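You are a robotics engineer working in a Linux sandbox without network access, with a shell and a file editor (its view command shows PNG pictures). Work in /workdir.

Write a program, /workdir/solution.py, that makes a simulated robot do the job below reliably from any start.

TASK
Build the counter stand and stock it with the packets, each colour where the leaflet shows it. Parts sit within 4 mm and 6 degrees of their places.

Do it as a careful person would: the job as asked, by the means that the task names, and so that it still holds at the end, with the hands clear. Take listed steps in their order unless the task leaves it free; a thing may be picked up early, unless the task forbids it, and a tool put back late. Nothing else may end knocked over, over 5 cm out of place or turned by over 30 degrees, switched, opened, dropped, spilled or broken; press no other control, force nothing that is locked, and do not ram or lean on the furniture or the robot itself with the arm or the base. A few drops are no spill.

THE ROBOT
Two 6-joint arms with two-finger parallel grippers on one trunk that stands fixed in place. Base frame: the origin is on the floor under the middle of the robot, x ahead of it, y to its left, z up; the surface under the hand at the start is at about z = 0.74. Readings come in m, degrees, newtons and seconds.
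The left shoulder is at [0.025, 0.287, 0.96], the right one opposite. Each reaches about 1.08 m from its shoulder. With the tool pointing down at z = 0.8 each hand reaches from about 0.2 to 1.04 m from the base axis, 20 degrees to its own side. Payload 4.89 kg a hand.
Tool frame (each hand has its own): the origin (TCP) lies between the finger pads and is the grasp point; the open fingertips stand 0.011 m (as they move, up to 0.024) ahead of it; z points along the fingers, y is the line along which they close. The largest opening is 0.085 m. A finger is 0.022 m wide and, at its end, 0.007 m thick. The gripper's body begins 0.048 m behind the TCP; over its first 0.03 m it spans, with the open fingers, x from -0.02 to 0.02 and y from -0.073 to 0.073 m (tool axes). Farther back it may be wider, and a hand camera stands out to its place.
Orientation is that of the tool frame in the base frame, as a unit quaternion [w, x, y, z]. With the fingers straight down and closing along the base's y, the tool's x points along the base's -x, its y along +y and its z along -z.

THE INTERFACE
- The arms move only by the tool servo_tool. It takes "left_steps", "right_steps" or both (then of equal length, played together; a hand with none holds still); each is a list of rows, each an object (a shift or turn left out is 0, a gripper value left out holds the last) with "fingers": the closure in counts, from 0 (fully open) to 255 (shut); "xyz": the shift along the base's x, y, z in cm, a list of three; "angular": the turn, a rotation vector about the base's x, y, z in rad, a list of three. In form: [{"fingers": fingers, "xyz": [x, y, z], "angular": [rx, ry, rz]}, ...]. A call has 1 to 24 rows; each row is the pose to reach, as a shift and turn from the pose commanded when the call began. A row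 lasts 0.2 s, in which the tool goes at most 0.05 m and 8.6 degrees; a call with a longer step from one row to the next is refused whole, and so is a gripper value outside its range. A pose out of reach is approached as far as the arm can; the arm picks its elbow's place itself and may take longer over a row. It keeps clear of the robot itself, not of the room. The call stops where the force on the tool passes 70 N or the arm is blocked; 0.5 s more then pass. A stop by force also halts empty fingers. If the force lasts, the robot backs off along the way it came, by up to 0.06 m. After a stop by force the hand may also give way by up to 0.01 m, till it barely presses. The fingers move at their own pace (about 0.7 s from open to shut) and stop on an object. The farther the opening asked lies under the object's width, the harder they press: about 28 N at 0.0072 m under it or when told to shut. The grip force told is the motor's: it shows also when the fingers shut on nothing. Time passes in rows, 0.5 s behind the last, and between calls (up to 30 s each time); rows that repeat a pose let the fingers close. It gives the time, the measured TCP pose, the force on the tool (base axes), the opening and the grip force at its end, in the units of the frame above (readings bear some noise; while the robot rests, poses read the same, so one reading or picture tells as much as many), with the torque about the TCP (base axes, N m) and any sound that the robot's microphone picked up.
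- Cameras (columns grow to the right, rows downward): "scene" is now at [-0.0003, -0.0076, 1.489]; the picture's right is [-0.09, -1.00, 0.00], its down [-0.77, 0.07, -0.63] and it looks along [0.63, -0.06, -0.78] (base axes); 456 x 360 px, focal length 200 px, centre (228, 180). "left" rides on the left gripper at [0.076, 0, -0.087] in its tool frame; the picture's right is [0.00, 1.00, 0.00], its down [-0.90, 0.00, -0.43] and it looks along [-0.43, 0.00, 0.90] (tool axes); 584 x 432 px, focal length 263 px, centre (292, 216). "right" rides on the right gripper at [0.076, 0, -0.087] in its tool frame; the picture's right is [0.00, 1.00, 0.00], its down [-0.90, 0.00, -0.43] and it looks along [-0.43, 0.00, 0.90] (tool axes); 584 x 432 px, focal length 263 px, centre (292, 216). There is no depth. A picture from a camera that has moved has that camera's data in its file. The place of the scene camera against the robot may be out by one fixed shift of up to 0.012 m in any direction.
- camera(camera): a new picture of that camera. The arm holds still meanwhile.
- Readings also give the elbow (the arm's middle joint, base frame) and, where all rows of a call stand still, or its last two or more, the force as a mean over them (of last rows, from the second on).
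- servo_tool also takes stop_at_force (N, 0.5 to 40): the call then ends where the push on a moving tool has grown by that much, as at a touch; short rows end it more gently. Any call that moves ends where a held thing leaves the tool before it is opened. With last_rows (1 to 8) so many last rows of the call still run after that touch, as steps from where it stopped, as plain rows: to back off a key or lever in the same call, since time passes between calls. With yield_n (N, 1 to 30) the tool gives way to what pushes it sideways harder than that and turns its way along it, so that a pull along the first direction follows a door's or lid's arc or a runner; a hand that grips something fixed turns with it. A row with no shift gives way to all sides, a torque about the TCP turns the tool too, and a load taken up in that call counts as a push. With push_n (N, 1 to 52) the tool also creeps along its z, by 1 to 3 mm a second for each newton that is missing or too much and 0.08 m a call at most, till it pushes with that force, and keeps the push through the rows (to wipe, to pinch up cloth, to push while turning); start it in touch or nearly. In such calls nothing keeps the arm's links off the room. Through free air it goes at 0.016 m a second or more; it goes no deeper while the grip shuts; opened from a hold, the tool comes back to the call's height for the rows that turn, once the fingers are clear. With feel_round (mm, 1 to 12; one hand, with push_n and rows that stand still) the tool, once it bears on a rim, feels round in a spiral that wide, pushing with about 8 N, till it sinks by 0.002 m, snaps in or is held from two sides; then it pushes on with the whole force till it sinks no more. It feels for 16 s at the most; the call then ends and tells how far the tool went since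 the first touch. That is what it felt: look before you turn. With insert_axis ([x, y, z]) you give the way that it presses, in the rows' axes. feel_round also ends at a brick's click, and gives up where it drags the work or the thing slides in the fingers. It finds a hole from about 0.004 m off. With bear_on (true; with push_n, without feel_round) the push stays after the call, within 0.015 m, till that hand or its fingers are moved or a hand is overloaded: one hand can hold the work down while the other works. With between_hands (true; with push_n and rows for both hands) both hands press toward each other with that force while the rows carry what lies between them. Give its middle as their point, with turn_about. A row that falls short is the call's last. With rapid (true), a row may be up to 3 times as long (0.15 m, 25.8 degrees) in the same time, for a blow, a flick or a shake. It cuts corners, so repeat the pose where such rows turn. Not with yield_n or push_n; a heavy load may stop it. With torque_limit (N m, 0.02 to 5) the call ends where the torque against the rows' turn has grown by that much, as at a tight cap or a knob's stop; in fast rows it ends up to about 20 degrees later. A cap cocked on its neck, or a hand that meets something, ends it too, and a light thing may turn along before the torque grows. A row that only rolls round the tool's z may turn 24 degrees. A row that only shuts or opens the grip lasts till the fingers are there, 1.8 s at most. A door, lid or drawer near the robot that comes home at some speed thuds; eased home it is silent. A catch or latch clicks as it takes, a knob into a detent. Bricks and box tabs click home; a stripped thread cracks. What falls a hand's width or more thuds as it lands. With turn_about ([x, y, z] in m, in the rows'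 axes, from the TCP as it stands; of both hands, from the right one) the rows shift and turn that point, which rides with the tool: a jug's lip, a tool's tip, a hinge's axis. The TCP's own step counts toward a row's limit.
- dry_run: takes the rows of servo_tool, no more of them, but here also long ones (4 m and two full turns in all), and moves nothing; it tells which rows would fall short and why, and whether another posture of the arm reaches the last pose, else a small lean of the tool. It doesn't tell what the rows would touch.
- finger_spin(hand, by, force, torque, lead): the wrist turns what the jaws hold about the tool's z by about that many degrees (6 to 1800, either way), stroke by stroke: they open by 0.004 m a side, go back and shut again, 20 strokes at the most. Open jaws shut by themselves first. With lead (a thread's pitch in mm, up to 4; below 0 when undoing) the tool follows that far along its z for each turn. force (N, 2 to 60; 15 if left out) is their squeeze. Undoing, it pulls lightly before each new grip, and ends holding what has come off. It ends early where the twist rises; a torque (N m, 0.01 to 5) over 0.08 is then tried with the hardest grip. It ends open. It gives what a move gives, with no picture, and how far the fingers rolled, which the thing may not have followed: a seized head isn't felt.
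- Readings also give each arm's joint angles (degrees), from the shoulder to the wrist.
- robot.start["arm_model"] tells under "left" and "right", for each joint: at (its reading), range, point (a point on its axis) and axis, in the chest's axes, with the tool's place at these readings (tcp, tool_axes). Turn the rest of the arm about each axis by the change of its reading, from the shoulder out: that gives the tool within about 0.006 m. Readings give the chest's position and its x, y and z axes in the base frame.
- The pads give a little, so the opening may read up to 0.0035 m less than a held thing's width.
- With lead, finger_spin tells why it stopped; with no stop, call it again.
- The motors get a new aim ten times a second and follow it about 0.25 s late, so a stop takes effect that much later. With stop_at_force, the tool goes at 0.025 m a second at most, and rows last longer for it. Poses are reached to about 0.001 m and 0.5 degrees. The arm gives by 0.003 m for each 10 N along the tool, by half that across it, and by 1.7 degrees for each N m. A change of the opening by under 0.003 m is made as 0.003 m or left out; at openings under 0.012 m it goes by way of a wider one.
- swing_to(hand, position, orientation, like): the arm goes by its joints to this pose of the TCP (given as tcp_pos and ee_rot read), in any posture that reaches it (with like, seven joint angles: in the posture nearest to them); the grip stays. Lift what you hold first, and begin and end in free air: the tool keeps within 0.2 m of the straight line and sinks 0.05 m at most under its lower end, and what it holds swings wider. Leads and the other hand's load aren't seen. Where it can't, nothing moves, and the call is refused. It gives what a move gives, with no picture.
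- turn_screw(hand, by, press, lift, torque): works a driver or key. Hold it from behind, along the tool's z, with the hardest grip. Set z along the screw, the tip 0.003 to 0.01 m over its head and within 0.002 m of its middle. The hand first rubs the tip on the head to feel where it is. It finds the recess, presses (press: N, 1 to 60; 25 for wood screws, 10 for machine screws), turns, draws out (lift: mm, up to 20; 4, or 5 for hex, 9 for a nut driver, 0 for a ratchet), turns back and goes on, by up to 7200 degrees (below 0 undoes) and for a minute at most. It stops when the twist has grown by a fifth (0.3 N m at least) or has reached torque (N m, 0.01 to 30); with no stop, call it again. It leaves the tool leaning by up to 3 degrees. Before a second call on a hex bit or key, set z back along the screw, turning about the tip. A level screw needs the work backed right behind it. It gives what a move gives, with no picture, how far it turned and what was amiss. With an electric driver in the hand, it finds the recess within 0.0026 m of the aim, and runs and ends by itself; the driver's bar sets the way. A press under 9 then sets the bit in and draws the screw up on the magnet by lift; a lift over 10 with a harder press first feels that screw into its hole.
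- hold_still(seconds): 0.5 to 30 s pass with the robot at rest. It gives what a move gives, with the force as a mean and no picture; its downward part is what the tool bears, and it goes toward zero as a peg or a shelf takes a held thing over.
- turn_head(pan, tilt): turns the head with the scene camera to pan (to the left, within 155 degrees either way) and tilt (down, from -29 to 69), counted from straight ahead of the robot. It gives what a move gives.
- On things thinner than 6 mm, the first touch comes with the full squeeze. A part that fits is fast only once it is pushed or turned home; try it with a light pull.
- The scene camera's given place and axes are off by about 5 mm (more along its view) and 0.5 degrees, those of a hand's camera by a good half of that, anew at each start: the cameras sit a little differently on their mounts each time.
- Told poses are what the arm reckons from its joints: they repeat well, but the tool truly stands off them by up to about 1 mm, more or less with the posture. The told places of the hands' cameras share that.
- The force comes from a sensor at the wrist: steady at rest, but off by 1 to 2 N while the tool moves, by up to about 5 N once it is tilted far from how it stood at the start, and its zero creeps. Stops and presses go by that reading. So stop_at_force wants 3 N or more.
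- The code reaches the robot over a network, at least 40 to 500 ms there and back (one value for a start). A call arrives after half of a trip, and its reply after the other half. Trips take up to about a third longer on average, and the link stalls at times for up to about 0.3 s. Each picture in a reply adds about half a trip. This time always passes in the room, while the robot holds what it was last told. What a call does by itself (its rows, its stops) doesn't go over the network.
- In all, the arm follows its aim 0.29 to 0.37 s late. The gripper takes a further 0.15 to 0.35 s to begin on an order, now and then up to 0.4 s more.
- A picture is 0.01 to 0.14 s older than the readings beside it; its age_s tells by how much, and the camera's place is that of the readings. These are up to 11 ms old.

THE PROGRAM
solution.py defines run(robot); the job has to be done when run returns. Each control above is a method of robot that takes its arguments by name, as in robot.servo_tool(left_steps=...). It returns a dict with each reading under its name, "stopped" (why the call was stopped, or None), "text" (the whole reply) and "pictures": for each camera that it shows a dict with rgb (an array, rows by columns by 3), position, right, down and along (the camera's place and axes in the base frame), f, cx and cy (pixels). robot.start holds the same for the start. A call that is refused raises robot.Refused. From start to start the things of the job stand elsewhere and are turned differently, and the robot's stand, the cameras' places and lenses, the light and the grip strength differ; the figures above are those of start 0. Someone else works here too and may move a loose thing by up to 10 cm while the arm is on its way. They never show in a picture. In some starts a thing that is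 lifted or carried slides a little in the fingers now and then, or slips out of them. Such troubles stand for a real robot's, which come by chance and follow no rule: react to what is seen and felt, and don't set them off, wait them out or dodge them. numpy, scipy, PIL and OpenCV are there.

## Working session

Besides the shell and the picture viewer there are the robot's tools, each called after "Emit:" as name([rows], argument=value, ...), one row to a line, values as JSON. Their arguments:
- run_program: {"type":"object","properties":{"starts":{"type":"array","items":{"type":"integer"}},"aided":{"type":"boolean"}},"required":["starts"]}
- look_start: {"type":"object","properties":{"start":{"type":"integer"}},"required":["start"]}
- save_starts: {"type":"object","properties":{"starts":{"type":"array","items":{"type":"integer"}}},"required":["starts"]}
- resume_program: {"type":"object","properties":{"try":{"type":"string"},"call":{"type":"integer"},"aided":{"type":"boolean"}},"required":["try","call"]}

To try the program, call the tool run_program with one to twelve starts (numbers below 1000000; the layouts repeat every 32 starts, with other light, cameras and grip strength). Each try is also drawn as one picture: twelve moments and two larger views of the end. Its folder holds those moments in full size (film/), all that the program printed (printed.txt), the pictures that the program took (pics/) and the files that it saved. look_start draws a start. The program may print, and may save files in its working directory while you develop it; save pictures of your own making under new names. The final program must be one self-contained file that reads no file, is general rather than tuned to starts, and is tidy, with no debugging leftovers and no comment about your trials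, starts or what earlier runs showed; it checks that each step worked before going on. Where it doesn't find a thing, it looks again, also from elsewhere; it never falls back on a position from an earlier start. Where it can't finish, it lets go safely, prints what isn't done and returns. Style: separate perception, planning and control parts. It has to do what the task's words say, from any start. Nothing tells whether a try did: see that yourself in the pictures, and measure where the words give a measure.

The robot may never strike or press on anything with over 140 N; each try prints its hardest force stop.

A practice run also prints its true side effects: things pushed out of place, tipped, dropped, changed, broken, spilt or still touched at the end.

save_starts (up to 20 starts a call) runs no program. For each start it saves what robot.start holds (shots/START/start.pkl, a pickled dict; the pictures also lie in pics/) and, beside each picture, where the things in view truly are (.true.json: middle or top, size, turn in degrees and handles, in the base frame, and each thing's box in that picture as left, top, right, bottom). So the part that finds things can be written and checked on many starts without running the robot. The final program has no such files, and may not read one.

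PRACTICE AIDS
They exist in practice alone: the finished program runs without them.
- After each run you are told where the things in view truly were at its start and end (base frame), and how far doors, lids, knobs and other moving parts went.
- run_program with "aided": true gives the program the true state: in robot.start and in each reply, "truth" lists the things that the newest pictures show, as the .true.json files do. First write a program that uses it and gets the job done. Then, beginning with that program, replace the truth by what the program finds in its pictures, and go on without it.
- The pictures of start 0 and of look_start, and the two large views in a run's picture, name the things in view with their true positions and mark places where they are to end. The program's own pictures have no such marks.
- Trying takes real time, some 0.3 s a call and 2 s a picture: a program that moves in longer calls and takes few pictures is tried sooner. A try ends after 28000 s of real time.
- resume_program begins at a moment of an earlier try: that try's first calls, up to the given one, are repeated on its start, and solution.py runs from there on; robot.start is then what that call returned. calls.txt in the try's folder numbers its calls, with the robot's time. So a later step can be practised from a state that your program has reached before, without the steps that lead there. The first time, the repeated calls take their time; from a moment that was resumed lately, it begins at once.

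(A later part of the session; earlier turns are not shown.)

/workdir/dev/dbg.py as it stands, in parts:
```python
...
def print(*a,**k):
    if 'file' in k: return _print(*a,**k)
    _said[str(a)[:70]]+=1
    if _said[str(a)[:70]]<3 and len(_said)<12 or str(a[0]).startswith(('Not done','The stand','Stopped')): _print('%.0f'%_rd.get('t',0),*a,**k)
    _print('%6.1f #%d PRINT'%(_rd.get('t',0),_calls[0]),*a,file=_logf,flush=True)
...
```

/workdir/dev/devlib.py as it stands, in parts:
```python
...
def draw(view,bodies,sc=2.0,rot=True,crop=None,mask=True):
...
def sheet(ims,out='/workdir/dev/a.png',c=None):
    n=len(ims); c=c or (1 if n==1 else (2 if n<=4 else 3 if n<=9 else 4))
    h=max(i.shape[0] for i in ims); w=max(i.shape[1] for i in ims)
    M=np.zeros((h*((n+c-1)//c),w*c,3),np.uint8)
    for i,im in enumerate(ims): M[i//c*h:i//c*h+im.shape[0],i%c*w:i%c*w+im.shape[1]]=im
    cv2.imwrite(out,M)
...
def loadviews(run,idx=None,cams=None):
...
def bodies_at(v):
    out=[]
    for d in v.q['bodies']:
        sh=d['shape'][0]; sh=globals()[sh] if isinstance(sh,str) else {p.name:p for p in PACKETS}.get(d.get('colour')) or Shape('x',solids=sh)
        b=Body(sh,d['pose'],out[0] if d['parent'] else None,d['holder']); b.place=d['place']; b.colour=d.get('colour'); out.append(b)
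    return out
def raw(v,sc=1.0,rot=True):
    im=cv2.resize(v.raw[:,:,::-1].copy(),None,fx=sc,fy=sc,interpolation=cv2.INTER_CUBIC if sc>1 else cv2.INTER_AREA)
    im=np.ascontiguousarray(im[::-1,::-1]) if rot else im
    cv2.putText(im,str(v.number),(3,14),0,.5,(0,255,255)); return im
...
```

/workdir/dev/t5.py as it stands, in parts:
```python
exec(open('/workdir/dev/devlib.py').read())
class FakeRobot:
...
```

Emit:
run_program(starts=[75,82,85,96,97,98,99,100], aided=true)

```text
start 75: the program ran to its end; ended at 1441 s after 754 calls; force stops 0; side effects: none; picture: runs/021_start75/film.png
truly, at the start (base frame, m): stand base middle [0.655, -0.215, 0.761], turned -90.0 degrees; stepped side middle [0.621, 0.226, 0.791], turned -91.0 degrees; pocket shelf middle [0.66, 0.116, 0.751], turned 173.0 degrees; sign post middle [0.77, 0.222, 0.81], turned -91.0 degrees; stepped side middle [0.62, 0.186, 0.791], turned -91.0 degrees; pocket shelf middle [0.675, -0.002, 0.751], turned -1.0 degrees; sign post middle [0.769, 0.182, 0.81], turned -91.0 degrees; header sign middle [0.805, -0.515, 0.774], turned -90.0 degrees; shop packet middle [0.55, -0.418, 0.753], turned 96.0 degrees; shop packet middle [0.729, -0.429, 0.753], turned -90.0 degrees; shop packet middle [0.555, -0.604, 0.753], turned -137.0 degrees; shop packet middle [0.647, -0.599, 0.753], turned -95.0 degrees; shop packet middle [0.423, -0.497, 0.749], turned -169.0 degrees; shop packet middle [0.647, -0.514, 0.753], turned -85.0 degrees; shop packet middle [0.729, -0.599, 0.753], turned -95.0 degrees; shop packet middle [0.647, -0.429, 0.753], turned -90.0 degrees
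truly, at the end (base frame, m): stand base middle [0.655, -0.215, 0.761], turned -90.0 degrees; stepped side middle [0.678, -0.098, 0.79], turned -90.0 degrees; pocket shelf middle [0.718, -0.216, 0.831], turned 90.0 degrees; sign post middle [0.775, -0.129, 0.82], turned -92.0 degrees; stepped side middle [0.679, -0.332, 0.79], turned -90.0 degrees; pocket shelf middle [0.639, -0.215, 0.796], turned -90.0 degrees; sign post middle [0.775, -0.3, 0.82], turned -108.0 degrees; header sign middle [0.774, -0.214, 0.899], turned -90.0 degrees; shop packet middle [0.641, -0.216, 0.802], turned 179.0 degrees; shop packet middle [0.561, -0.213, 0.763], turned -90.0 degrees; shop packet middle [0.561, -0.146, 0.763], turned 180.0 degrees; shop packet middle [0.648, -0.586, 0.753], turned -98.0 degrees; shop packet middle [0.559, -0.287, 0.763], turned -179.0 degrees; shop packet middle [0.717, -0.213, 0.837], turned -90.0 degrees; shop packet middle [0.718, -0.285, 0.837], turned -90.0 degrees; shop packet middle [0.639, -0.285, 0.802], turned -91.0 degrees
100 right side: the right hand dropped on purpose
158 left side: the side slipped out of the left hand
619 green packet at the back right: the green packet slipped out of the right hand
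907 white packet at the middle left: the white packet slipped out of the right hand
963 white packet at the middle left: the white packet is not where it was
1028 white packet at the middle left: the fingers missed the white packet
1078 white packet at the middle left: the white packet is not where it was
1247 white packet at the middle left: the fingers missed the white packet
1441 Not done: white packet at the middle left

start 82: the program ran to its end; ended at 1826 s after 988 calls; force stops 0; side effects: none; picture: runs/021_start82/film.png
truly, at the start (base frame, m): stand base middle [0.655, -0.165, 0.761], turned -90.0 degrees; stepped side middle [0.607, 0.283, 0.791], turned -89.0 degrees; pocket shelf middle [0.693, 0.162, 0.751], turned 2.0 degrees; sign post middle [0.757, 0.287, 0.81], turned -89.0 degrees; stepped side middle [0.608, 0.243, 0.791], turned -89.0 degrees; pocket shelf middle [0.672, 0.058, 0.751], turned 1.0 degrees; sign post middle [0.758, 0.247, 0.81], turned -89.0 degrees; header sign middle [0.805, -0.465, 0.774], turned -90.0 degrees; shop packet middle [0.565, -0.549, 0.753], turned -95.0 degrees; shop packet middle [0.729, -0.379, 0.753], turned -90.0 degrees; shop packet middle [0.565, -0.464, 0.753], turned -85.0 degrees; shop packet middle [0.647, -0.549, 0.753], turned -95.0 degrees; shop packet middle [0.551, -0.374, 0.753], turned -150.0 degrees; shop packet middle [0.647, -0.464, 0.753], turned -85.0 degrees; shop packet middle [0.742, -0.564, 0.753], turned -97.0 degrees; shop packet middle [0.647, -0.379, 0.753], turned -90.0 degrees
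truly, at the end (base frame, m): stand base middle [0.655, -0.164, 0.761], turned -90.0 degrees; stepped side middle [0.678, -0.281, 0.79], turned -90.0 degrees; pocket shelf middle [0.718, -0.165, 0.831], turned -90.0 degrees; sign post middle [0.776, -0.079, 0.82], turned -88.0 degrees; stepped side middle [0.679, -0.047, 0.79], turned -90.0 degrees; pocket shelf middle [0.64, -0.164, 0.796], turned 90.0 degrees; sign post middle [0.774, -0.249, 0.82], turned -119.0 degrees; header sign middle [0.776, -0.165, 0.899], turned -90.0 degrees; shop packet middle [0.639, -0.163, 0.802], turned -180.0 degrees; shop packet middle [0.716, -0.232, 0.837], turned -91.0 degrees; shop packet middle [0.561, -0.09, 0.763], turned -90.0 degrees; shop packet middle [0.64, -0.092, 0.802], turned -1.0 degrees; shop packet middle [0.56, -0.235, 0.763], turned 2.0 degrees; shop packet middle [0.638, -0.23, 0.802], turned -90.0 degrees; shop packet middle [0.718, -0.092, 0.837], turned -2.0 degrees; shop packet middle [0.716, -0.162, 0.837], turned -90.0 degrees
86 right side: the side slipped out of the right hand
168 right side: the side slipped out of the right hand
228 right side: the fingers missed the side
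324 left side: the side slipped out of the right hand
671 pink packet at the front right: the pink packet slipped out of the right hand
724 pink packet at the front right: the pink packet is not where it was
776 pink packet at the front right: the pink packet is not where it was
937 pink packet at the middle centre: the pink packet is not where it was
1018 pink packet at the middle centre: the right hand fell short by 8 mm
1021 While recovering: the right hand fell short by 9 mm
1030 pink packet at the middle centre: the pink packet is not where it was
1201 green packet at the back left: the green packet slipped out of the right hand
1252 green packet at the back left: the green packet is not where it was
1313 green packet at the back left: the fingers missed the green packet
1826 The stand is built and stocked.

start 85: the program ran to its end; ended at 3072 s after 1438 calls; force stops 0; side effects: none; picture: runs/021_start85/film.png
truly, at the start (base frame, m): stand base middle [0.655, -0.115, 0.761], turned -90.0 degrees; stepped side middle [0.665, 0.343, 0.791], turned -94.0 degrees; pocket shelf middle [0.716, 0.215, 0.751], turned -4.0 degrees; sign post middle [0.815, 0.332, 0.81], turned -94.0 degrees; stepped side middle [0.663, 0.303, 0.791], turned -94.0 degrees; pocket shelf middle [0.709, 0.112, 0.751], turned -4.0 degrees; sign post middle [0.812, 0.292, 0.81], turned -94.0 degrees; header sign middle [0.805, -0.415, 0.774], turned -90.0 degrees; shop packet middle [0.548, -0.514, 0.753], turned -83.0 degrees; shop packet middle [0.741, -0.314, 0.753], turned -36.0 degrees; shop packet middle [0.565, -0.415, 0.753], turned -85.0 degrees; shop packet middle [0.647, -0.5, 0.753], turned -95.0 degrees; shop packet middle [0.427, -0.329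, 0.749], turned 82.0 degrees; shop packet middle [0.647, -0.415, 0.753], turned -85.0 degrees; shop packet middle [0.754, -0.5, 0.753], turned 88.0 degrees; shop packet middle [0.647, -0.33, 0.753], turned -90.0 degrees
truly, at the end (base frame, m): stand base middle [0.655, -0.115, 0.761], turned -90.0 degrees; stepped side middle [0.678, 0.002, 0.79], turned -90.0 degrees; pocket shelf middle [0.718, -0.115, 0.831], turned -90.0 degrees; sign post middle [0.775, -0.03, 0.82], turned -94.0 degrees; stepped side middle [0.679, -0.232, 0.79], turned -90.0 degrees; pocket shelf middle [0.64, -0.115, 0.796], turned -90.0 degrees; sign post middle [0.775, -0.199, 0.82], turned -86.0 degrees; header sign middle [0.775, -0.115, 0.899], turned -90.0 degrees; shop packet middle [0.563, -0.042, 0.763], turned 0.0 degrees; shop packet middle [0.744, -0.323, 0.753], turned -45.0 degrees; shop packet middle [0.562, -0.184, 0.763], turned -90.0 degrees; shop packet middle [0.637, -0.356, 0.753], turned -124.0 degrees; shop packet middle [0.641, -0.117, 0.802], turned 90.0 degrees; shop packet middle [0.718, -0.112, 0.837], turned -90.0 degrees; shop packet middle [0.754, -0.5, 0.753], turned 88.0 degrees; shop packet middle [0.64, -0.184, 0.802], turned -90.0 degrees
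214 lower shelf: the shelf slipped out of the right hand
343 upper shelf: the shelf slipped out of the left hand
404 upper shelf: the shelf is not where it was
521 right post: the post slipped out of the left hand
841 green packet at the back right: the green packet slipped out of the right hand
896 green packet at the back right: the green packet is not where it was
949 green packet at the back right: the green packet is not where it was
1005 green packet at the front centre: the green packet is not where it was
1061 green packet at the front centre: the green packet is not where it was
1327 white packet at the middle left: the white packet slipped out of the right hand
1394 white packet at the middle left: the white packet is not where it was
1452 white packet at the middle left: the white packet is not where it was
1509 green packet at the back left: the green packet is not where it was
1564 green packet at the back left: the green packet is not where it was
2787 white packet at the middle left: the fingers missed the white packet
2816 white packet at the middle left: the fingers missed the white packet
3072 Not done: green packet at the back right, green packet at the front centre, white packet at the middle left, green packet at the back left

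start 96: the program ran to its end; ended at 1639 s after 784 calls; force stops 0; side effects: none; picture: runs/021_start96/film.png
truly, at the start (base frame, m): stand base middle [0.655, -0.115, 0.761], turned -90.0 degrees; stepped side middle [0.629, 0.339, 0.791], turned -93.0 degrees; pocket shelf middle [0.682, 0.211, 0.751], turned -3.0 degrees; sign post middle [0.779, 0.33, 0.81], turned -93.0 degrees; stepped side middle [0.627, 0.299, 0.791], turned -93.0 degrees; pocket shelf middle [0.676, 0.108, 0.751], turned -3.0 degrees; sign post middle [0.777, 0.29, 0.81], turned -93.0 degrees; header sign middle [0.805, -0.415, 0.774], turned -90.0 degrees; shop packet middle [0.566, -0.396, 0.753], turned -75.0 degrees; shop packet middle [0.729, -0.329, 0.753], turned -90.0 degrees; shop packet middle [0.386, -0.392, 0.749], turned -100.0 degrees; shop packet middle [0.647, -0.499, 0.753], turned -95.0 degrees; shop packet middle [0.479, -0.327, 0.749], turned -1.0 degrees; shop packet middle [0.647, -0.414, 0.753], turned -85.0 degrees; shop packet middle [0.729, -0.499, 0.753], turned -95.0 degrees; shop packet middle [0.647, -0.329, 0.753], turned -90.0 degrees
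truly, at the end (base frame, m): stand base middle [0.655, -0.115, 0.761], turned -90.0 degrees; stepped side middle [0.679, 0.001, 0.79], turned -90.0 degrees; pocket shelf middle [0.718, -0.116, 0.831], turned -90.0 degrees; sign post middle [0.775, -0.031, 0.82], turned -119.0 degrees; stepped side middle [0.678, -0.232, 0.79], turned -90.0 degrees; pocket shelf middle [0.639, -0.115, 0.796], turned -90.0 degrees; sign post middle [0.774, -0.201, 0.82], turned -130.0 degrees; header sign middle [0.775, -0.117, 0.899], turned -91.0 degrees; shop packet middle [0.558, -0.185, 0.763], turned -91.0 degrees; shop packet middle [0.716, -0.182, 0.837], turned -89.0 degrees; shop packet middle [0.559, -0.042, 0.763], turned -90.0 degrees; shop packet middle [0.65, -0.328, 0.753], turned -163.0 degrees; shop packet middle [0.639, -0.116, 0.802], turned -2.0 degrees; shop packet middle [0.719, -0.113, 0.837], turned -91.0 degrees; shop packet middle [0.716, -0.042, 0.837], turned -90.0 degrees; shop packet middle [0.637, -0.182, 0.802], turned -90.0 degrees
102 right side: the side slipped out of the right hand
333 upper shelf: the shelf slipped out of the left hand
500 left post: the post slipped out of the left hand
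975 white packet at the middle left: the white packet slipped out of the right hand
1035 white packet at the middle left: the white packet is not where it was
1096 white packet at the middle left: the white packet is not where it was
1639 Not done: white packet at the middle left

start 97: the program ran to its end; ended at 786 s after 417 calls; force stops 0; side effects: none; picture: runs/021_start97/film.png
truly, at the start (base frame, m): stand base middle [0.663, -0.065, 0.761], turned -88.0 degrees; stepped side middle [0.613, 0.382, 0.791], turned -89.0 degrees; pocket shelf middle [0.674, 0.258, 0.751], turned 1.0 degrees; sign post middle [0.763, 0.383, 0.81], turned -89.0 degrees; stepped side middle [0.614, 0.342, 0.791], turned -89.0 degrees; pocket shelf middle [0.675, 0.155, 0.751], turned 1.0 degrees; sign post middle [0.764, 0.343, 0.81], turned -89.0 degrees; header sign middle [0.805, -0.365, 0.774], turned -90.0 degrees; shop packet middle [0.486, -0.47, 0.749], turned -180.0 degrees; shop packet middle [0.729, -0.28, 0.753], turned -90.0 degrees; shop packet middle [0.565, -0.365, 0.753], turned -85.0 degrees; shop packet middle [0.647, -0.45, 0.753], turned -95.0 degrees; shop packet middle [0.481, -0.379, 0.75], turned 25.0 degrees; shop packet middle [0.647, -0.365, 0.753], turned -85.0 degrees; shop packet middle [0.729, -0.45, 0.753], turned -95.0 degrees; shop packet middle [0.647, -0.28, 0.753], turned -90.0 degrees
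truly, at the end (base frame, m): stand base middle [0.481, -0.241, 0.761], turned -132.0 degrees; stepped side middle [0.576, -0.169, 0.79], turned -132.0 degrees; pocket shelf middle [0.526, -0.282, 0.831], turned -132.0 degrees; sign post middle [0.768, 0.36, 0.806], turned -84.0 degrees; stepped side middle [0.419, -0.343, 0.79], turned -132.0 degrees; pocket shelf middle [0.468, -0.23, 0.796], turned 48.0 degrees; sign post middle [0.817, -0.027, 0.812], turned -117.0 degrees; header sign middle [0.719, -0.565, 0.774], turned -90.0 degrees; shop packet middle [0.351, -0.503, 0.749], turned -171.0 degrees; shop packet middle [0.616, -0.491, 0.753], turned -87.0 degrees; shop packet middle [0.462, -0.579, 0.753], turned -83.0 degrees; shop packet middle [0.555, -0.667, 0.753], turned -87.0 degrees; shop packet middle [0.37, -0.402, 0.749], turned -47.0 degrees; shop packet middle [0.546, -0.581, 0.753], turned -76.0 degrees; shop packet middle [0.642, -0.654, 0.753], turned -87.0 degrees; shop packet middle [0.54, -0.494, 0.753], turned -88.0 degrees
137 left side: the side slipped out of the left hand
239 lower shelf: the shelf is not where it was
337 upper shelf: the shelf is not where it was
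456 right post: the base is not where it was
499 right post: the base was not found
535 right post: the base was not found
786 Not done: right post, left post, header, packets

start 98: the program ran to its end; ended at 925 s after 451 calls; force stops 0; side effects: none; picture: runs/021_start98/film.png
truly, at the start (base frame, m): stand base middle [0.717, -0.114, 0.761], turned -95.0 degrees; stepped side middle [0.671, 0.34, 0.791], turned -92.0 degrees; pocket shelf middle [0.727, 0.214, 0.751], turned -2.0 degrees; sign post middle [0.821, 0.335, 0.81], turned -92.0 degrees; stepped side middle [0.669, 0.3, 0.791], turned -92.0 degrees; pocket shelf middle [0.723, 0.112, 0.751], turned -2.0 degrees; sign post middle [0.819, 0.295, 0.81], turned -92.0 degrees; header sign middle [0.855, -0.415, 0.774], turned -90.0 degrees; shop packet middle [0.469, -0.331, 0.749], turned 105.0 degrees; shop packet middle [0.779, -0.329, 0.753], turned -90.0 degrees; shop packet middle [0.611, -0.327, 0.753], turned -28.0 degrees; shop packet middle [0.697, -0.499, 0.753], turned -95.0 degrees; shop packet middle [0.489, -0.517, 0.749], turned -32.0 degrees; shop packet middle [0.697, -0.414, 0.753], turned -85.0 degrees; shop packet middle [0.779, -0.499, 0.753], turned -95.0 degrees; shop packet middle [0.697, -0.329, 0.753], turned -90.0 degrees
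truly, at the end (base frame, m): stand base middle [0.717, -0.114, 0.761], turned -95.0 degrees; stepped side middle [0.75, 0.001, 0.79], turned -95.0 degrees; pocket shelf middle [0.779, -0.12, 0.831], turned -95.0 degrees; stepped side middle [0.73, -0.233, 0.79], turned -95.0 degrees; pocket shelf middle [0.701, -0.113, 0.796], turned 85.0 degrees; sign post middle [0.779, -0.152, 0.76], turned 168.0 degrees; header sign middle [0.855, -0.415, 0.774], turned -90.0 degrees; shop packet middle [0.469, -0.331, 0.749], turned 105.0 degrees; shop packet middle [0.779, -0.329, 0.753], turned -90.0 degrees; shop packet middle [0.611, -0.327, 0.753], turned -28.0 degrees; shop packet middle [0.697, -0.499, 0.753], turned -95.0 degrees; shop packet middle [0.489, -0.517, 0.749], turned -32.0 degrees; shop packet middle [0.697, -0.414, 0.753], turned -85.0 degrees; shop packet middle [0.779, -0.499, 0.753], turned -95.0 degrees; shop packet middle [0.697, -0.329, 0.753], turned -90.0 degrees; shop packet middle [0.779, -0.414, 0.753], turned -85.0 degrees
302 right post: the post slipped out of the left hand
362 right post: the post is not where it was
467 right post: the fingers missed the post
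563 left post: the fingers missed the post
615 left post: the fingers missed the post
925 Not done: left post, header, packets

start 99: the program ran to its end; ended at 933 s after 458 calls; force stops 0; side effects: none; picture: runs/021_start99/film.png
truly, at the start (base frame, m): stand base middle [0.755, -0.015, 0.761], turned -90.0 degrees; stepped side middle [0.722, 0.43, 0.791], turned -92.0 degrees; pocket shelf middle [0.778, 0.304, 0.751], turned -2.0 degrees; sign post middle [0.872, 0.425, 0.81], turned -92.0 degrees; stepped side middle [0.721, 0.39, 0.791], turned -92.0 degrees; pocket shelf middle [0.775, 0.201, 0.751], turned -2.0 degrees; sign post middle [0.871, 0.385, 0.81], turned -92.0 degrees; header sign middle [0.905, -0.315, 0.774], turned -90.0 degrees; shop packet middle [0.665, -0.399, 0.753], turned -95.0 degrees; shop packet middle [0.829, -0.229, 0.753], turned -90.0 degrees; shop packet middle [0.583, -0.237, 0.751], turned 134.0 degrees; shop packet middle [0.747, -0.399, 0.753], turned -95.0 degrees; shop packet middle [0.541, -0.384, 0.749], turned 122.0 degrees; shop packet middle [0.747, -0.314, 0.753], turned -85.0 degrees; shop packet middle [0.829, -0.399, 0.753], turned -95.0 degrees; shop packet middle [0.747, -0.229, 0.753], turned -90.0 degrees
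truly, at the end (base frame, m): stand base middle [0.755, -0.015, 0.761], turned -90.0 degrees; stepped side middle [0.778, 0.102, 0.79], turned -90.0 degrees; pocket shelf middle [0.818, -0.015, 0.831], turned -90.0 degrees; stepped side middle [0.779, -0.132, 0.79], turned -90.0 degrees; pocket shelf middle [0.74, -0.015, 0.796], turned -90.0 degrees; header sign middle [0.905, -0.315, 0.774], turned -90.0 degrees; shop packet middle [0.665, -0.399, 0.753], turned -95.0 degrees; shop packet middle [0.829, -0.229, 0.753], turned -90.0 degrees; shop packet middle [0.583, -0.237, 0.751], turned 134.0 degrees; shop packet middle [0.747, -0.399, 0.753], turned -95.0 degrees; shop packet middle [0.541, -0.384, 0.749], turned 122.0 degrees; shop packet middle [0.747, -0.314, 0.753], turned -85.0 degrees; shop packet middle [0.829, -0.399, 0.753], turned -95.0 degrees; shop packet middle [0.747, -0.229, 0.753], turned -90.0 degrees; shop packet middle [0.829, -0.314, 0.753], turned -85.0 degrees
188 lower shelf: the shelf slipped out of the left hand
310 upper shelf: the shelf slipped out of the left hand
435 right post: the post slipped out of the left hand
509 right post: the post is not where it was
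569 right post: the post is not where it was
707 left post: the fingers missed the post
768 left post: the left hand fell short by 4 mm
790 left post: the fingers missed the post
877 left post: the fingers can't get at the post
933 Not done: left post, header, packets

start 100: the program ran to its end; ended at 1224 s after 515 calls; force stops 0; side effects: stand side on the floor; picture: runs/021_start100/film.png
truly, at the start (base frame, m): stand base middle [0.616, -0.065, 0.761], turned -88.0 degrees; stepped side middle [0.572, 0.387, 0.791], turned -93.0 degrees; pocket shelf middle [0.627, 0.261, 0.751], turned -3.0 degrees; sign post middle [0.722, 0.381, 0.81], turned -93.0 degrees; stepped side middle [0.57, 0.347, 0.791], turned -93.0 degrees; pocket shelf middle [0.622, 0.158, 0.751], turned -3.0 degrees; sign post middle [0.72, 0.341, 0.81], turned -93.0 degrees; header sign middle [0.755, -0.365, 0.774], turned -90.0 degrees; shop packet middle [0.515, -0.449, 0.753], turned -95.0 degrees; shop packet middle [0.679, -0.279, 0.753], turned -90.0 degrees; shop packet middle [0.406, -0.286, 0.749], turned -21.0 degrees; shop packet middle [0.597, -0.449, 0.753], turned -95.0 degrees; shop packet middle [0.499, -0.351, 0.753], turned 58.0 degrees; shop packet middle [0.597, -0.364, 0.753], turned -85.0 degrees; shop packet middle [0.679, -0.449, 0.753], turned -95.0 degrees; shop packet middle [0.597, -0.279, 0.753], turned -90.0 degrees
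truly, at the end (base frame, m): stand base middle [0.616, -0.065, 0.761], turned -88.0 degrees; pocket shelf middle [0.627, 0.261, 0.751], turned -3.0 degrees; sign post middle [0.722, 0.381, 0.81], turned -93.0 degrees; stepped side middle [0.644, -0.182, 0.79], turned -88.0 degrees; pocket shelf middle [0.57, -0.027, 0.771], turned -52.0 degrees; sign post middle [0.72, 0.341, 0.81], turned -93.0 degrees; header sign middle [0.755, -0.365, 0.774], turned -90.0 degrees; shop packet middle [0.515, -0.449, 0.753], turned -95.0 degrees; shop packet middle [0.679, -0.279, 0.753], turned -90.0 degrees; shop packet middle [0.406, -0.286, 0.749], turned -21.0 degrees; shop packet middle [0.597, -0.449, 0.753], turned -95.0 degrees; shop packet middle [0.499, -0.351, 0.753], turned 58.0 degrees; shop packet middle [0.597, -0.364, 0.753], turned -85.0 degrees; shop packet middle [0.679, -0.449, 0.753], turned -95.0 degrees; shop packet middle [0.597, -0.279, 0.753], turned -90.0 degrees; shop packet middle [0.679, -0.364, 0.753], turned -85.0 degrees
158 left side: the side slipped out of the left hand
310 lower shelf: the shelf slipped out of the left hand
403 left side: no clear way for the left hand
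410 left side: no clear way for the left hand
500 left side: the side was not found
570 While recovering: the side was not found
633 left side: the side was not found
702 While recovering: the side was not found
782 left side: the side is not where it was
1006 left side: no grip brings the side to its place
1112 left side: no grip brings the side to its place
1224 Not done: left side, lower shelf, upper shelf, right post, left post, header, packets
```

```bash
cd /workdir/runs; awk '$1>128 && $1<345' 021_start97/log.txt | grep -v "view\|PARK\|!!" | grep -v "  [LR] .* f 0 " | cut -c1-200 | grep -v "#[0-9]*        \(side\|base\)\|   fit" | head -90
```

```text
 129.2 #64   L 16 f None {'stop_at_force': 5} (629.0 382.1 810.5 yaw 0.6 lean 0.1) d [ 0.63 -0.1  -0.04] F [-0.1  0.3  0.2] M [-0.06, -0.03, 0.01] w 28.1 g 0.1
 130.7 #65   L 1 f 255  (628.9 382.1 810.4 yaw 0.6 lean 0.1) d [ 0.53 -0.1  -0.14] F [-0.3  0.1  0.2] w 6.0 g 39.9
 132.6 #66   L 6 f None  (628.7 382.1 850.4 yaw 0.6 lean 0.1) d [ 0.33 -0.1  -0.14] F [-0.3  0.6 -1. ] w 6.0 g 39.4
 132.6 #66 LINE_UP  
 132.6 #67    wide [24] 0.0s side left (13.1 -0.3 93.3 yaw 0.1 lean 1.4) by [  1.89  -0.31 -26.43   0.38  -1.4   -0.07] seen 97 m 0.87
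 132.6 #69 DROP side
 137.0 #69   L 11 f None  (699.9 54.5 874.3 yaw 1.4 lean 2.3) d [-0.17  0.3  -0.37] F [-0.5  0.9  0.4] w 0.0 g 33.2
 137.0 #69 PRINT left side: the side slipped out of the left hand
 137.0 #69 RECOVER
 140.1 #70   R 12 f None  (439.2 -429.8 1039.9 yaw 0.1 lean 0.3) d [-0.8  0.2 -0.1] F [ 0.3  0.4 -0.3] w 85.3 g 0.1
 140.1 #70 WITHDRAW left
 141.6 #71   L 4 f None  (699.7 54.6 894.6 yaw 1.4 lean 2.3) d [-0.3  0.2  0.3] F [-0.2  0.4 -0.1] w 0.0 g 32.5
 141.6 #71 SEEK side
 155.3 #79 IDENTIFY side  
 155.3 #79    find side [25, 26, 27, 28] 0.6s [('(651.6 176.4 759.5 yaw -4.7 lean 87.7)', np.float64(0.93))] guesses [1.0, 0.98, 0.96, 0.94, 0.9, 0.85, 0.84, 0.82, 0.8, 0.8]
 155.3 #79 REVIEW
 155.3 #79 CHECK_STAND
 158.8 #80   R 2 f None  (439.3 -429.7 1040.0 yaw 0.1 lean 0.4) d [-0.7  0.3  0. ] F [0.1 0.5 0.2] w 85.3 g 0.0
 169.3 #85   L 20 f None  (440.0 560.4 1040.2 yaw 0.2 lean 0.5) d [0.  0.4 0.2] F [ 0.  -0.5 -0.3] w 84.8 g 0.0
 175.0 #89    STAND right side 564/0.85 [0.1, -0.5, 0.0, -0.5, -0.4, 0.2];
 175.0 #89 FILL left side
 175.0 #89 FETCH left side
 175.0 #89 EXAMINE side
 178.9 #90   R 14 f None  (439.8 -430.2 1040.0 yaw 0.0 lean 0.1) d [-0.2 -0.2  0. ] F [-0.2  0.4 -0.5] w 85.3 g 0.1
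 186.1 #94    wide [33, 34] 0.0s side  (652.2 176.7 759.1 yaw -4.9 lean 86.1) by [ 0.59 -3.33 -0.52 -1.64 -0.51  0.36] seen 398 m 0.84
 186.1 #94 TAKE 
 193.7 #98   L 2 f None  (684.9 116.0 805.7 yaw -94.5 lean 31.0) d [-0.24 -0.19  0.54] F [-0.3  0.8 -0.1] w 84.8 g 0.0
 195.6 #99   L 6 f None {'stop_at_force': 5} (685.3 116.1 781.6 yaw -94.0 lean 31.4) d [ 0.19 -0.09  0.14] F [0.  0.6 0.5] M [-0.13, 0.0, 0.02] w 84.8 g 0.0
 197.7 #100   L 1 f 255  (685.4 116.0 781.9 yaw -94.0 lean 31.5) d [ 0.29 -0.19  0.44] F [0.3 0.6 0.3] w 74.9 g 40.6
 199.6 #101   L 6 f None  (685.2 116.4 821.6 yaw -94.0 lean 31.5) d [0.09 0.21 0.14] F [-0.1  1.  -0.6] w 74.9 g 40.6
 199.6 #101 LINE_UP  
 199.6 #102    wide [36] 0.0s side left (38.1 -38.7 47.5 yaw -89.6 lean 58.4) by [ 0.33 -1.22 -0.44  3.4  -0.37 -0.21] seen 172 m 0.87
 204.1 #103   L 18 f None  (722.4 71.7 838.7 yaw -88.7 lean 58.5) d [-0.28 -0.31 -0.22] F [-0.9 -0.8 -0.4] w 74.9 g 40.4
 205.2 #104   L 2 f None  (722.4 71.6 838.7 yaw -88.7 lean 58.5) d [-0.28 -0.41 -0.22] F [-1.2 -1.2 -0.6] w 74.9 g 40.4
 209.3 #107    wide [37, 38] 0.0s side left (38.2 -38.7 47.5 yaw -89.5 lean 58.9) by [ 0.29  0.17 -0.28  0.44 -0.35 -0.29] seen 280 m 0.97
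 211.6 #108   L 6 f None  (723.1 70.6 819.7 yaw -88.7 lean 58.5) d [ 0.46 -0.09  0.67] F [-0.9 -0.9 -1.1] w 74.9 g 40.4
 211.6 #110    wide [39, 40] 0.0s side left (38.1 -38.7 47.7 yaw -89.5 lean 58.6) by [ 0.31  0.11 -0.26 -0.27 -0.34 -0.35] seen 287 m 0.93
 213.0 #111   L 2 f None  (723.1 70.7 819.7 yaw -88.7 lean 58.5) d [ 0.29 -0.05  0.38] F [-1.1 -0.9 -1.1] w 74.9 g 40.7
 213.0 #111 SET_IN  
 216.7 #112   L 14 f None {'stop_at_force': 4} (723.1 70.7 799.7 yaw -88.8 lean 58.7) d [ 0.29 -0.05  2.38] F [-1.1 -0.7 -0.5] M [-0.05, -0.12, 0.13] w 74.9 g 40.6 stopped in row 14 (left hand): the f
 218.9 #113   L 7 f None {'stop_at_force': 18} (722.2 71.1 799.7 yaw -88.4 lean 59.0) d [-0.61  0.35  9.  ] F [-1.5 -1.1  0.6] M [0.0, -0.11, 0.16] w 74.9 g 40.5 stopped in row 7 (left hand): the forc
 220.0 #114   L 2 f None  (722.2 71.0 799.8 yaw -88.4 lean 58.7) d [ 0.  -0.1  0.1] F [-0.8 -1.3  2.1] w 74.9 g 40.4
 220.0 #114 LEAVE left side
 223.6 #116   L 8 f None  (722.4 70.9 903.7 yaw -88.4 lean 58.6) d [-0.26 -0.21 -0.37] F [-1.2 -0.6 -1.6] w 85.3 g 0.1
 223.6 #118 FILL lower shelf
 223.6 #118 FETCH lower shelf
 223.6 #118 EXAMINE shelf
 228.1 #119   R 17 f None  (440.0 -429.5 1040.0 yaw 0.3 lean 0.2) d [0.  0.5 0. ] F [ 0.3  0.7 -0.1] w 85.3 g 0.1
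 238.9 #124    wide [43, 44] 2.0s shelf  (684.4 141.5 743.5 yaw -88.8 lean 2.5) by [14.14  8.6  -0.17 -0.23  2.44  0.72] seen 1124 m 0.44
 238.9 #124 PRINT lower shelf: the shelf is not where it was
 238.9 #124 RECOVER
 242.1 #125   R 2 f None  (440.1 -429.5 1040.0 yaw -0.2 lean 0.1) d [0.1 0.5 0. ] F [ 0.4  0.5 -0.5] w 85.3 g 0.0
 242.1 #125 WITHDRAW left
 243.6 #126   L 4 f None  (631.4 196.4 921.3 yaw -44.8 lean 20.9) d [ 0.2  0.  -0.5] F [ 0.4  0.5 -1.4] w 85.3 g 0.0
 243.6 #126 SEEK shelf
 258.8 #134 IDENTIFY shelf  
 258.8 #134    find shelf [45, 46, 47, 48] 1.2s [('(684.8 126.3 743.2 yaw -89.0 lean 0.1)', np.float64(0.9))] guesses [0.82, 0.79, 0.76, 0.73, 0.73, 0.71, 0.71, 0.7, 0.68, 0.68]
 258.8 #134 REVIEW
 258.8 #134 CHECK_STAND
 263.2 #135   R 2 f None  (440.1 -430.6 1040.2 yaw -0.2 lean 0.1) d [ 0.1 -0.6  0.2] F [ 0.   0.8 -0.9] w 85.3 g 0.0
 273.7 #140   L 20 f None  (440.3 560.6 1039.6 yaw 0.1 lean 0.1) d [ 0.3  0.6 -0.4] F [-0.3  0.1 -0.1] w 85.3 g 0.0
 279.5 #144    STAND right side 545/0.84 [0.1, -0.6, 0.0, -0.6, -0.3, 0.2]; left side 582/0.83 [-0.3, 0.2, 0.3, 0.2, -0.4, 0.4];
 279.5 #144 FILL lower shelf
 279.5 #144 FETCH lower shelf
 279.5 #144 EXAMINE shelf
 283.2 #145   R 13 f None  (440.4 -429.9 1039.9 yaw 0.2 lean 0.0) d [ 0.4  0.1 -0.1] F [ 0.4  0.7 -0.6] w 85.3 g 0.0
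 291.8 #149    wide [53, 54] 0.1s shelf  (684.7 126.5 743.1 yaw -89.0 lean 0.1) by [-0.2  -0.06 -0.57  0.02  0.12  0.02] seen 1158 m 0.86
 291.8 #149        shelf  (684.8 126.5 743.7 yaw -89.0 lean 0.1) by [ 0.02  0.08 -0.04  0.01  0.07  0.  ] seen 1158 m 0.86
 291.8 #149 TAKE 
 294.5 #150   L 9 f 177  (649.6 125.7 801.3 yaw -89.0 lean 0.2) d [-0.22 -0.15 -0.33] F [0.  0.5 0. ] w 25.5 g 0.0
 294.5 #151        shelf  (684.0 126.4 743.6 yaw -89.0 lean 0.0) by [ 0.03 -0.82 -0.03  0.03 -0.04  0.03] seen 529 m 0.87
 295.8 #152   L 2 f None  (649.7 125.7 801.5 yaw -88.9 lean 0.3) d [ 0.73 -0.1  -0.08] F [ 0.3  0.6 -0.3] w 25.5 g 0.0
 297.9 #153   L 7 f None {'stop_at_force': 5} (648.7 125.7 774.5 yaw -88.9 lean 0.3) d [-0.29 -0.1  -0.01] F [-0.2  0.3  0.1] M [-0.04, -0.03, 0.0] w 25.5 g 0.0
 299.4 #154   L 1 f 255  (648.7 125.7 774.5 yaw -88.9 lean 0.3) d [-0.29 -0.1  -0.01] F [-0.7  0.5 -0.1] w 3.9 g 37.4
 301.3 #155   L 6 f None  (649.0 125.6 814.7 yaw -88.9 lean 0.3) d [ 0.01 -0.2   0.19] F [-0.2  0.6 -1.5] w 3.9 g 37.3
 301.3 #155 LINE_UP  
 301.3 #156    wide [56] 0.0s shelf left (-0.0 34.5 31.3 yaw 0.0 lean 0.5) by [ 0.01 -0.54 -0.41  0.05 -0.45 -0.  ] seen 352 m 0.95
 301.3 #156        shelf left (-0.0 34.4 31.3 yaw -0.0 lean 0.5) by [ 0.   -0.01 -0.    0.01 -0.    0.  ] seen 352 m 0.95
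 306.2 #157   L 20 f None  (647.9 -102.1 862.4 yaw 1.1 lean 0.5) d [0.18 0.22 0.06] F [ 0.1  0.2 -0.2] w 3.9 g 36.8
 307.3 #158   L 2 f None  (647.9 -102.1 862.5 yaw 1.1 lean 0.5) d [0.18 0.22 0.16] F [-0.1 -0.1 -0.3] w 3.9 g 37.2
 310.6 #161    wide [57, 58] 0.1s shelf left (0.0 34.5 31.4 yaw 0.0 lean 0.4) by [-0.03 -0.54 -0.05 -0.26  0.15 -0.03] seen 884 m 0.81
 310.6 #161        shelf left (0.1 34.4 31.4 yaw 0.0 lean 0.3) by [-0.04 -0.03  0.03  0.03  0.07  0.01] seen 884 m 0.81
 313.2 #162   L 7 f None  (647.8 -102.3 842.3 yaw 1.1 lean 0.3) d [-0.6   0.22  0.25] F [ 0.6  0.4 -0.8] w 3.9 g 37.5
 313.2 #164    wide [59, 60] 0.1s shelf left (0.0 34.5 31.4 yaw 0.0 lean 0.5) by [ 0.05 -0.54 -0.21 -0.31 -0.1  -0.04] seen 889 m 0.81
 313.2 #164        shelf left (0.0 34.4 31.4 yaw 0.0 lean 0.5) by [ 0.   -0.01 -0.    0.   -0.    0.  ] seen 889 m 0.81
 314.8 #165   L 2 f None  (647.9 -102.3 842.3 yaw 1.1 lean 0.3) d [-0.42  0.29  0.09] F [ 0.4  0.4 -1. ] w 3.9 g 36.7
 314.8 #165 SET_IN  
 319.1 #166   L 15 f None {'stop_at_force': 4} (648.3 -103.0 819.4 yaw 1.1 lean 0.3) d [-0.02 -0.41  1.19] F [0.3 0.3 0.6] M [-0.03, 0.04, 0.0] w 3.9 g 37.3 stopped in row 15 (left hand): the force on
 321.5 #167   L 7 f None {'stop_at_force': 18} (648.5 -103.0 819.4 yaw 1.1 lean 0.3) d [ 0.18 -0.41  9.  ] F [0.2 0.7 1.6] M [-0.1, 0.01, -0.01] w 3.9 g 37.1 stopped in row 7 (left hand): the force on
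 322.6 #168   L 2 f None  (648.5 -103.0 819.4 yaw 1.1 lean 0.3) d [0. 0. 0.] F [0.5 0.7 0.9] w 3.9 g 36.8
```

View /workdir/runs/021_start97/film.png

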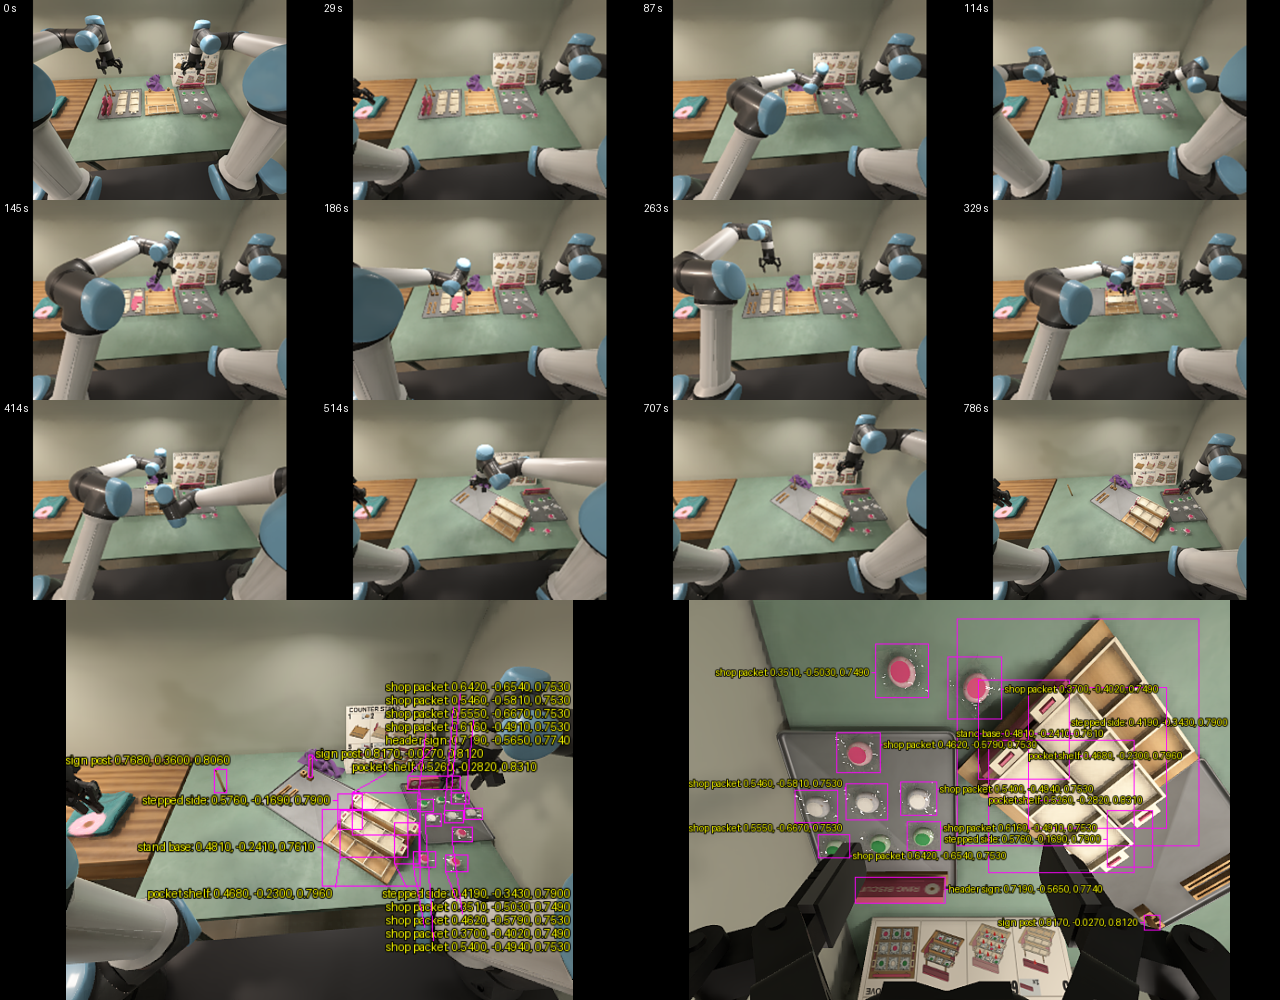

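```bash
cd /workdir/runs; awk '$1>420 && $1<458' 021_start97/log.txt | grep -v "PARK\|!!" | cut -c1-220 | grep -v "#[0-9]*        \(side\|shelf\)\|   fit" | head -50; cd ../dev; cat > t.py <<'EOF'
exec(open('/workdir/dev/devlib.py').read())
import sys
def show(*specs,sc=1.0,c=None,dr=True):
    ims=[]
    for run,idx in specs:
        V,_=loadviews(run,idx)
        for i in idx:
            im=draw(V[i],bodies_at(V[i]),sc,mask=False) if dr else raw(V[i],sc)
            cv2.putText(im,'%s %d'%(run,i),(3,14),0,.5,(0,255,255)); ims.append(im)
    sheet(ims,c=c)
EOF
sed -n '3,$p' t.py >> devlib.py
```

```text
 420.2 #220   L 8 f None {'stop_at_force': 18} (725.9 -66.3 840.3 yaw -88.9 lean 0.1) d [ 0.34 -0.29 10.5 ] F [0.4 0.3 1.1] M [-0.04, 0.09, -0.02] w 74.1 g 40.9 stopped in row 8 (left hand): the force on the tool changed
 421.3 #221   L 2 f None  (725.8 -65.1 840.3 yaw -88.9 lean 0.1) d [-0.1  1.2  0. ] F [-0.4  0.1  0.3] w 74.1 g 40.6
 421.3 #221 LEAVE upper shelf
 422.6 #222   L 1 f 0  (725.7 -65.3 839.3 yaw -88.9 lean 0.2) d [-0.2  1.  -1. ] F [0.4 0.  0.2] w 85.3 g 0.1
 423.9 #223   L 3 f None  (725.6 -65.1 868.4 yaw -88.9 lean 0.2) d [-0.26  1.2  -1.02] F [ 0.3  0.3 -0.5] w 85.3 g 0.0
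 423.9 #224    view 81 left
 423.9 #225    view 82 right
 423.9 #225        base  (663.1 -66.6 740.2 yaw 1.0 lean 0.1) by [ 0.06 -0.1   0.06 -0.01  0.01 -0.  ] seen 516 m 0.83
 423.9 #225 FILL right post
 423.9 #225 FETCH right post
 423.9 #225 EXAMINE post
 427.7 #226   R 13 f None  (439.9 -429.9 1039.9 yaw 0.2 lean 0.2) d [-0.1  0.1 -0.1] F [0.3 0.4 0.2] w 85.3 g 0.0
 431.6 #227   L 16 f 0  (706.4 343.6 966.6 yaw -0.2 lean 20.9) d [ 0.19  0.61 -0.12] F [ 1.3 -0.3 -1.2] w 85.3 g 0.1
 431.6 #228    view 83 left
 432.9 #229   L 2 f 0  (706.3 343.4 966.5 yaw -0.2 lean 20.7) d [ 0.09  0.41 -0.22] F [ 0.9 -0.2 -1.4] w 85.3 g 0.0
 432.9 #230    view 84 left
 432.9 #230    wide [83, 84] 0.8s post  (769.6 354.8 740.4 yaw -2.3 lean 0.5) by [ 5.6  11.19 -3.34 -0.3  -0.44 -2.29] seen 166 m 0.92
 432.9 #230        post  (769.5 355.4 743.7 yaw -2.3 lean 0.0) by [ 0.42  0.19 -0.    0.01  0.    0.  ] seen 170 m 0.82
 432.9 #230 TAKE 
 436.8 #231   L 11 f 159  (769.0 355.9 919.4 yaw -62.3 lean 15.4) d [ 0.02 -0.52  0.03] F [-0.1 -0.1 -0.5] w 32.5 g 0.1
 436.8 #232    view 85 left
 436.8 #232        post  (770.4 355.0 743.7 yaw -2.3 lean 0.0) by [ 0.85 -0.34  0.   -0.    0.03  0.  ] seen 56 m 0.91
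 438.0 #233   L 2 f None  (770.0 355.9 919.4 yaw -62.3 lean 15.0) d [ 0.11 -0.16  0.02] F [ 0.6 -0.4  0. ] w 32.5 g 0.0
 441.9 #234   L 16 f None {'stop_at_force': 5} (769.5 355.7 848.4 yaw -62.3 lean 15.0) d [-0.37 -0.34  0.16] F [0.4 0.3 0.2] M [0.01, 0.06, -0.03] w 32.5 g 0.0
 443.4 #235   L 1 f 255  (769.5 355.7 848.5 yaw -62.3 lean 14.9) d [-0.37 -0.34  0.26] F [0.7 0.2 0.4] w 12.0 g 40.7
 445.3 #236   L 6 f None  (769.6 355.9 887.9 yaw -62.3 lean 15.0) d [-0.27 -0.14 -0.34] F [ 0.2  0.3 -1. ] w 12.0 g 40.8
 445.3 #236 LINE_UP  
 445.3 #237    view 86 left
 445.3 #237    wide [86] 0.0s post left (25.8 -0.3 101.9 yaw -60.0 lean 14.7) by [-0.17 -0.4  -0.55 -0.2  -0.29  0.  ] seen 47 m 0.83
 445.3 #237        post left (25.8 -0.3 101.9 yaw -60.0 lean 14.7) by [-0.03  0.06 -0.03  0.02 -0.   -0.  ] seen 47 m 0.83
 445.3 #237        base  (662.8 -66.8 740.0 yaw 1.0 lean 0.2) by [-0.33 -0.15 -0.19  0.07 -0.09  0.03] seen 256 m 0.98
 449.4 #238   L 16 f None  (783.5 -148.5 915.9 yaw -29.3 lean 14.8) d [0.19 0.51 0.23] F [ 0.7  0.5 -0.9] w 12.0 g 41.3
 450.5 #239   L 2 f None  (783.6 -148.5 916.1 yaw -28.9 lean 14.3) d [0.29 0.51 0.43] F [ 0.3  0.  -0.4] w 12.0 g 41.0
 455.6 #240   R 21 f 0  (837.6 -242.5 958.5 yaw 120.1 lean 38.0) d [-0.09  0.59 -0.14] F [-1.6 -0.8 -2.6] w 85.3 g 0.0
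 455.6 #241    view 87 left
 455.6 #242    view 88 right
 455.6 #242    wide [87, 88] 0.0s post left (27.4 -0.1 101.1 yaw -59.9 lean 16.5) by [-0.99  1.42  0.4   1.77  0.52 -0.  ] seen 106 m 0.87
 455.6 #242        post left (29.1 -0.3 100.3 yaw -60.0 lean 17.6) by [-1.04  1.56  0.24  0.92  0.66  0.  ] seen 106 m 0.88
 455.6 #242        base  (662.3 -64.3 740.4 yaw 1.1 lean 0.1) by [-0.45  2.5   0.38 -0.07 -0.02  0.14] seen 648 m 0.16
 455.6 #242 PRINT right post: the base is not where it was
 455.6 #242 RECOVER
```

```bash
cd /workdir/dev; cat > tr.py <<'EOF'
# tr.py run:start word first last : truth of things whose name has the word, printed when it changes
import pickle,glob,sys,os
run,word,a,b=sys.argv[1],sys.argv[2],int(sys.argv[3]),int(sys.argv[4])
d='/workdir/runs/%s_start%s'%tuple(run.split(':')); seen=set()
for f in sorted(glob.glob(d+'/v[0-9][0-9][0-9]_*.pkl')):
    i=int(os.path.basename(f)[1:4])
    if a<=i<=b:
        q=pickle.load(open(f,'rb')); T=q['truth']; T=T['things'] if isinstance(T,dict) else T
        for t in T or ():
            k=(t['name'],tuple(round(c/.002) for c in t['centre']))
            if any(w in t['name'] for w in word.split(',')) and k not in seen:
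                seen.add(k); print(i,'%.0f'%q['t'],t['name'],t['centre'],t.get('yaw'),t.get('size'),t.get('foot_top_z'))
EOF
python3 tr.py 021:97 side,shelf,post 21 30; python3 -c "
exec(open('/workdir/dev/devlib.py').read())
show(('021:97',[23,24]),('021:97',[25,26]),sc=1.1)"
```

```text
21 110 stepped side [0.613, 0.382, 0.791] -89.0 [0.006, 0.152, 0.095] [0.744, 0.839]
21 110 pocket shelf [0.674, 0.258, 0.751] 1.0 [0.254, 0.074, 0.015] [0.744, 0.759]
21 110 sign post [0.763, 0.383, 0.81] -89.0 [0.012, 0.012, 0.133] [0.744, 0.877]
21 110 stepped side [0.689, -0.181, 0.79] -88.0 [0.006, 0.152, 0.095] [0.743, 0.838]
21 110 pocket shelf [0.675, 0.155, 0.751] 1.0 [0.254, 0.074, 0.015] [0.744, 0.759]
21 110 sign post [0.764, 0.343, 0.81] -89.0 [0.012, 0.012, 0.133] [0.744, 0.877]
24 133 stepped side [0.614, 0.381, 0.8] -89.0 [0.006, 0.152, 0.095] [0.752, 0.847]
25 145 stepped side [0.647, 0.128, 0.762] 60.0 [0.006, 0.152, 0.095] [0.759, 0.765]
25 145 pocket shelf [0.683, 0.229, 0.751] 1.0 [0.254, 0.074, 0.015] [0.744, 0.759]
25 145 sign post [0.771, 0.355, 0.81] -90.0 [0.012, 0.012, 0.133] [0.744, 0.877]
25 145 stepped side [0.688, -0.184, 0.79] -89.0 [0.006, 0.152, 0.095] [0.743, 0.838]
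25 145 pocket shelf [0.684, 0.126, 0.751] 1.0 [0.254, 0.074, 0.015] [0.744, 0.759]
25 145 sign post [0.772, 0.312, 0.811] -91.0 [0.012, 0.012, 0.133] [0.744, 0.877]
```

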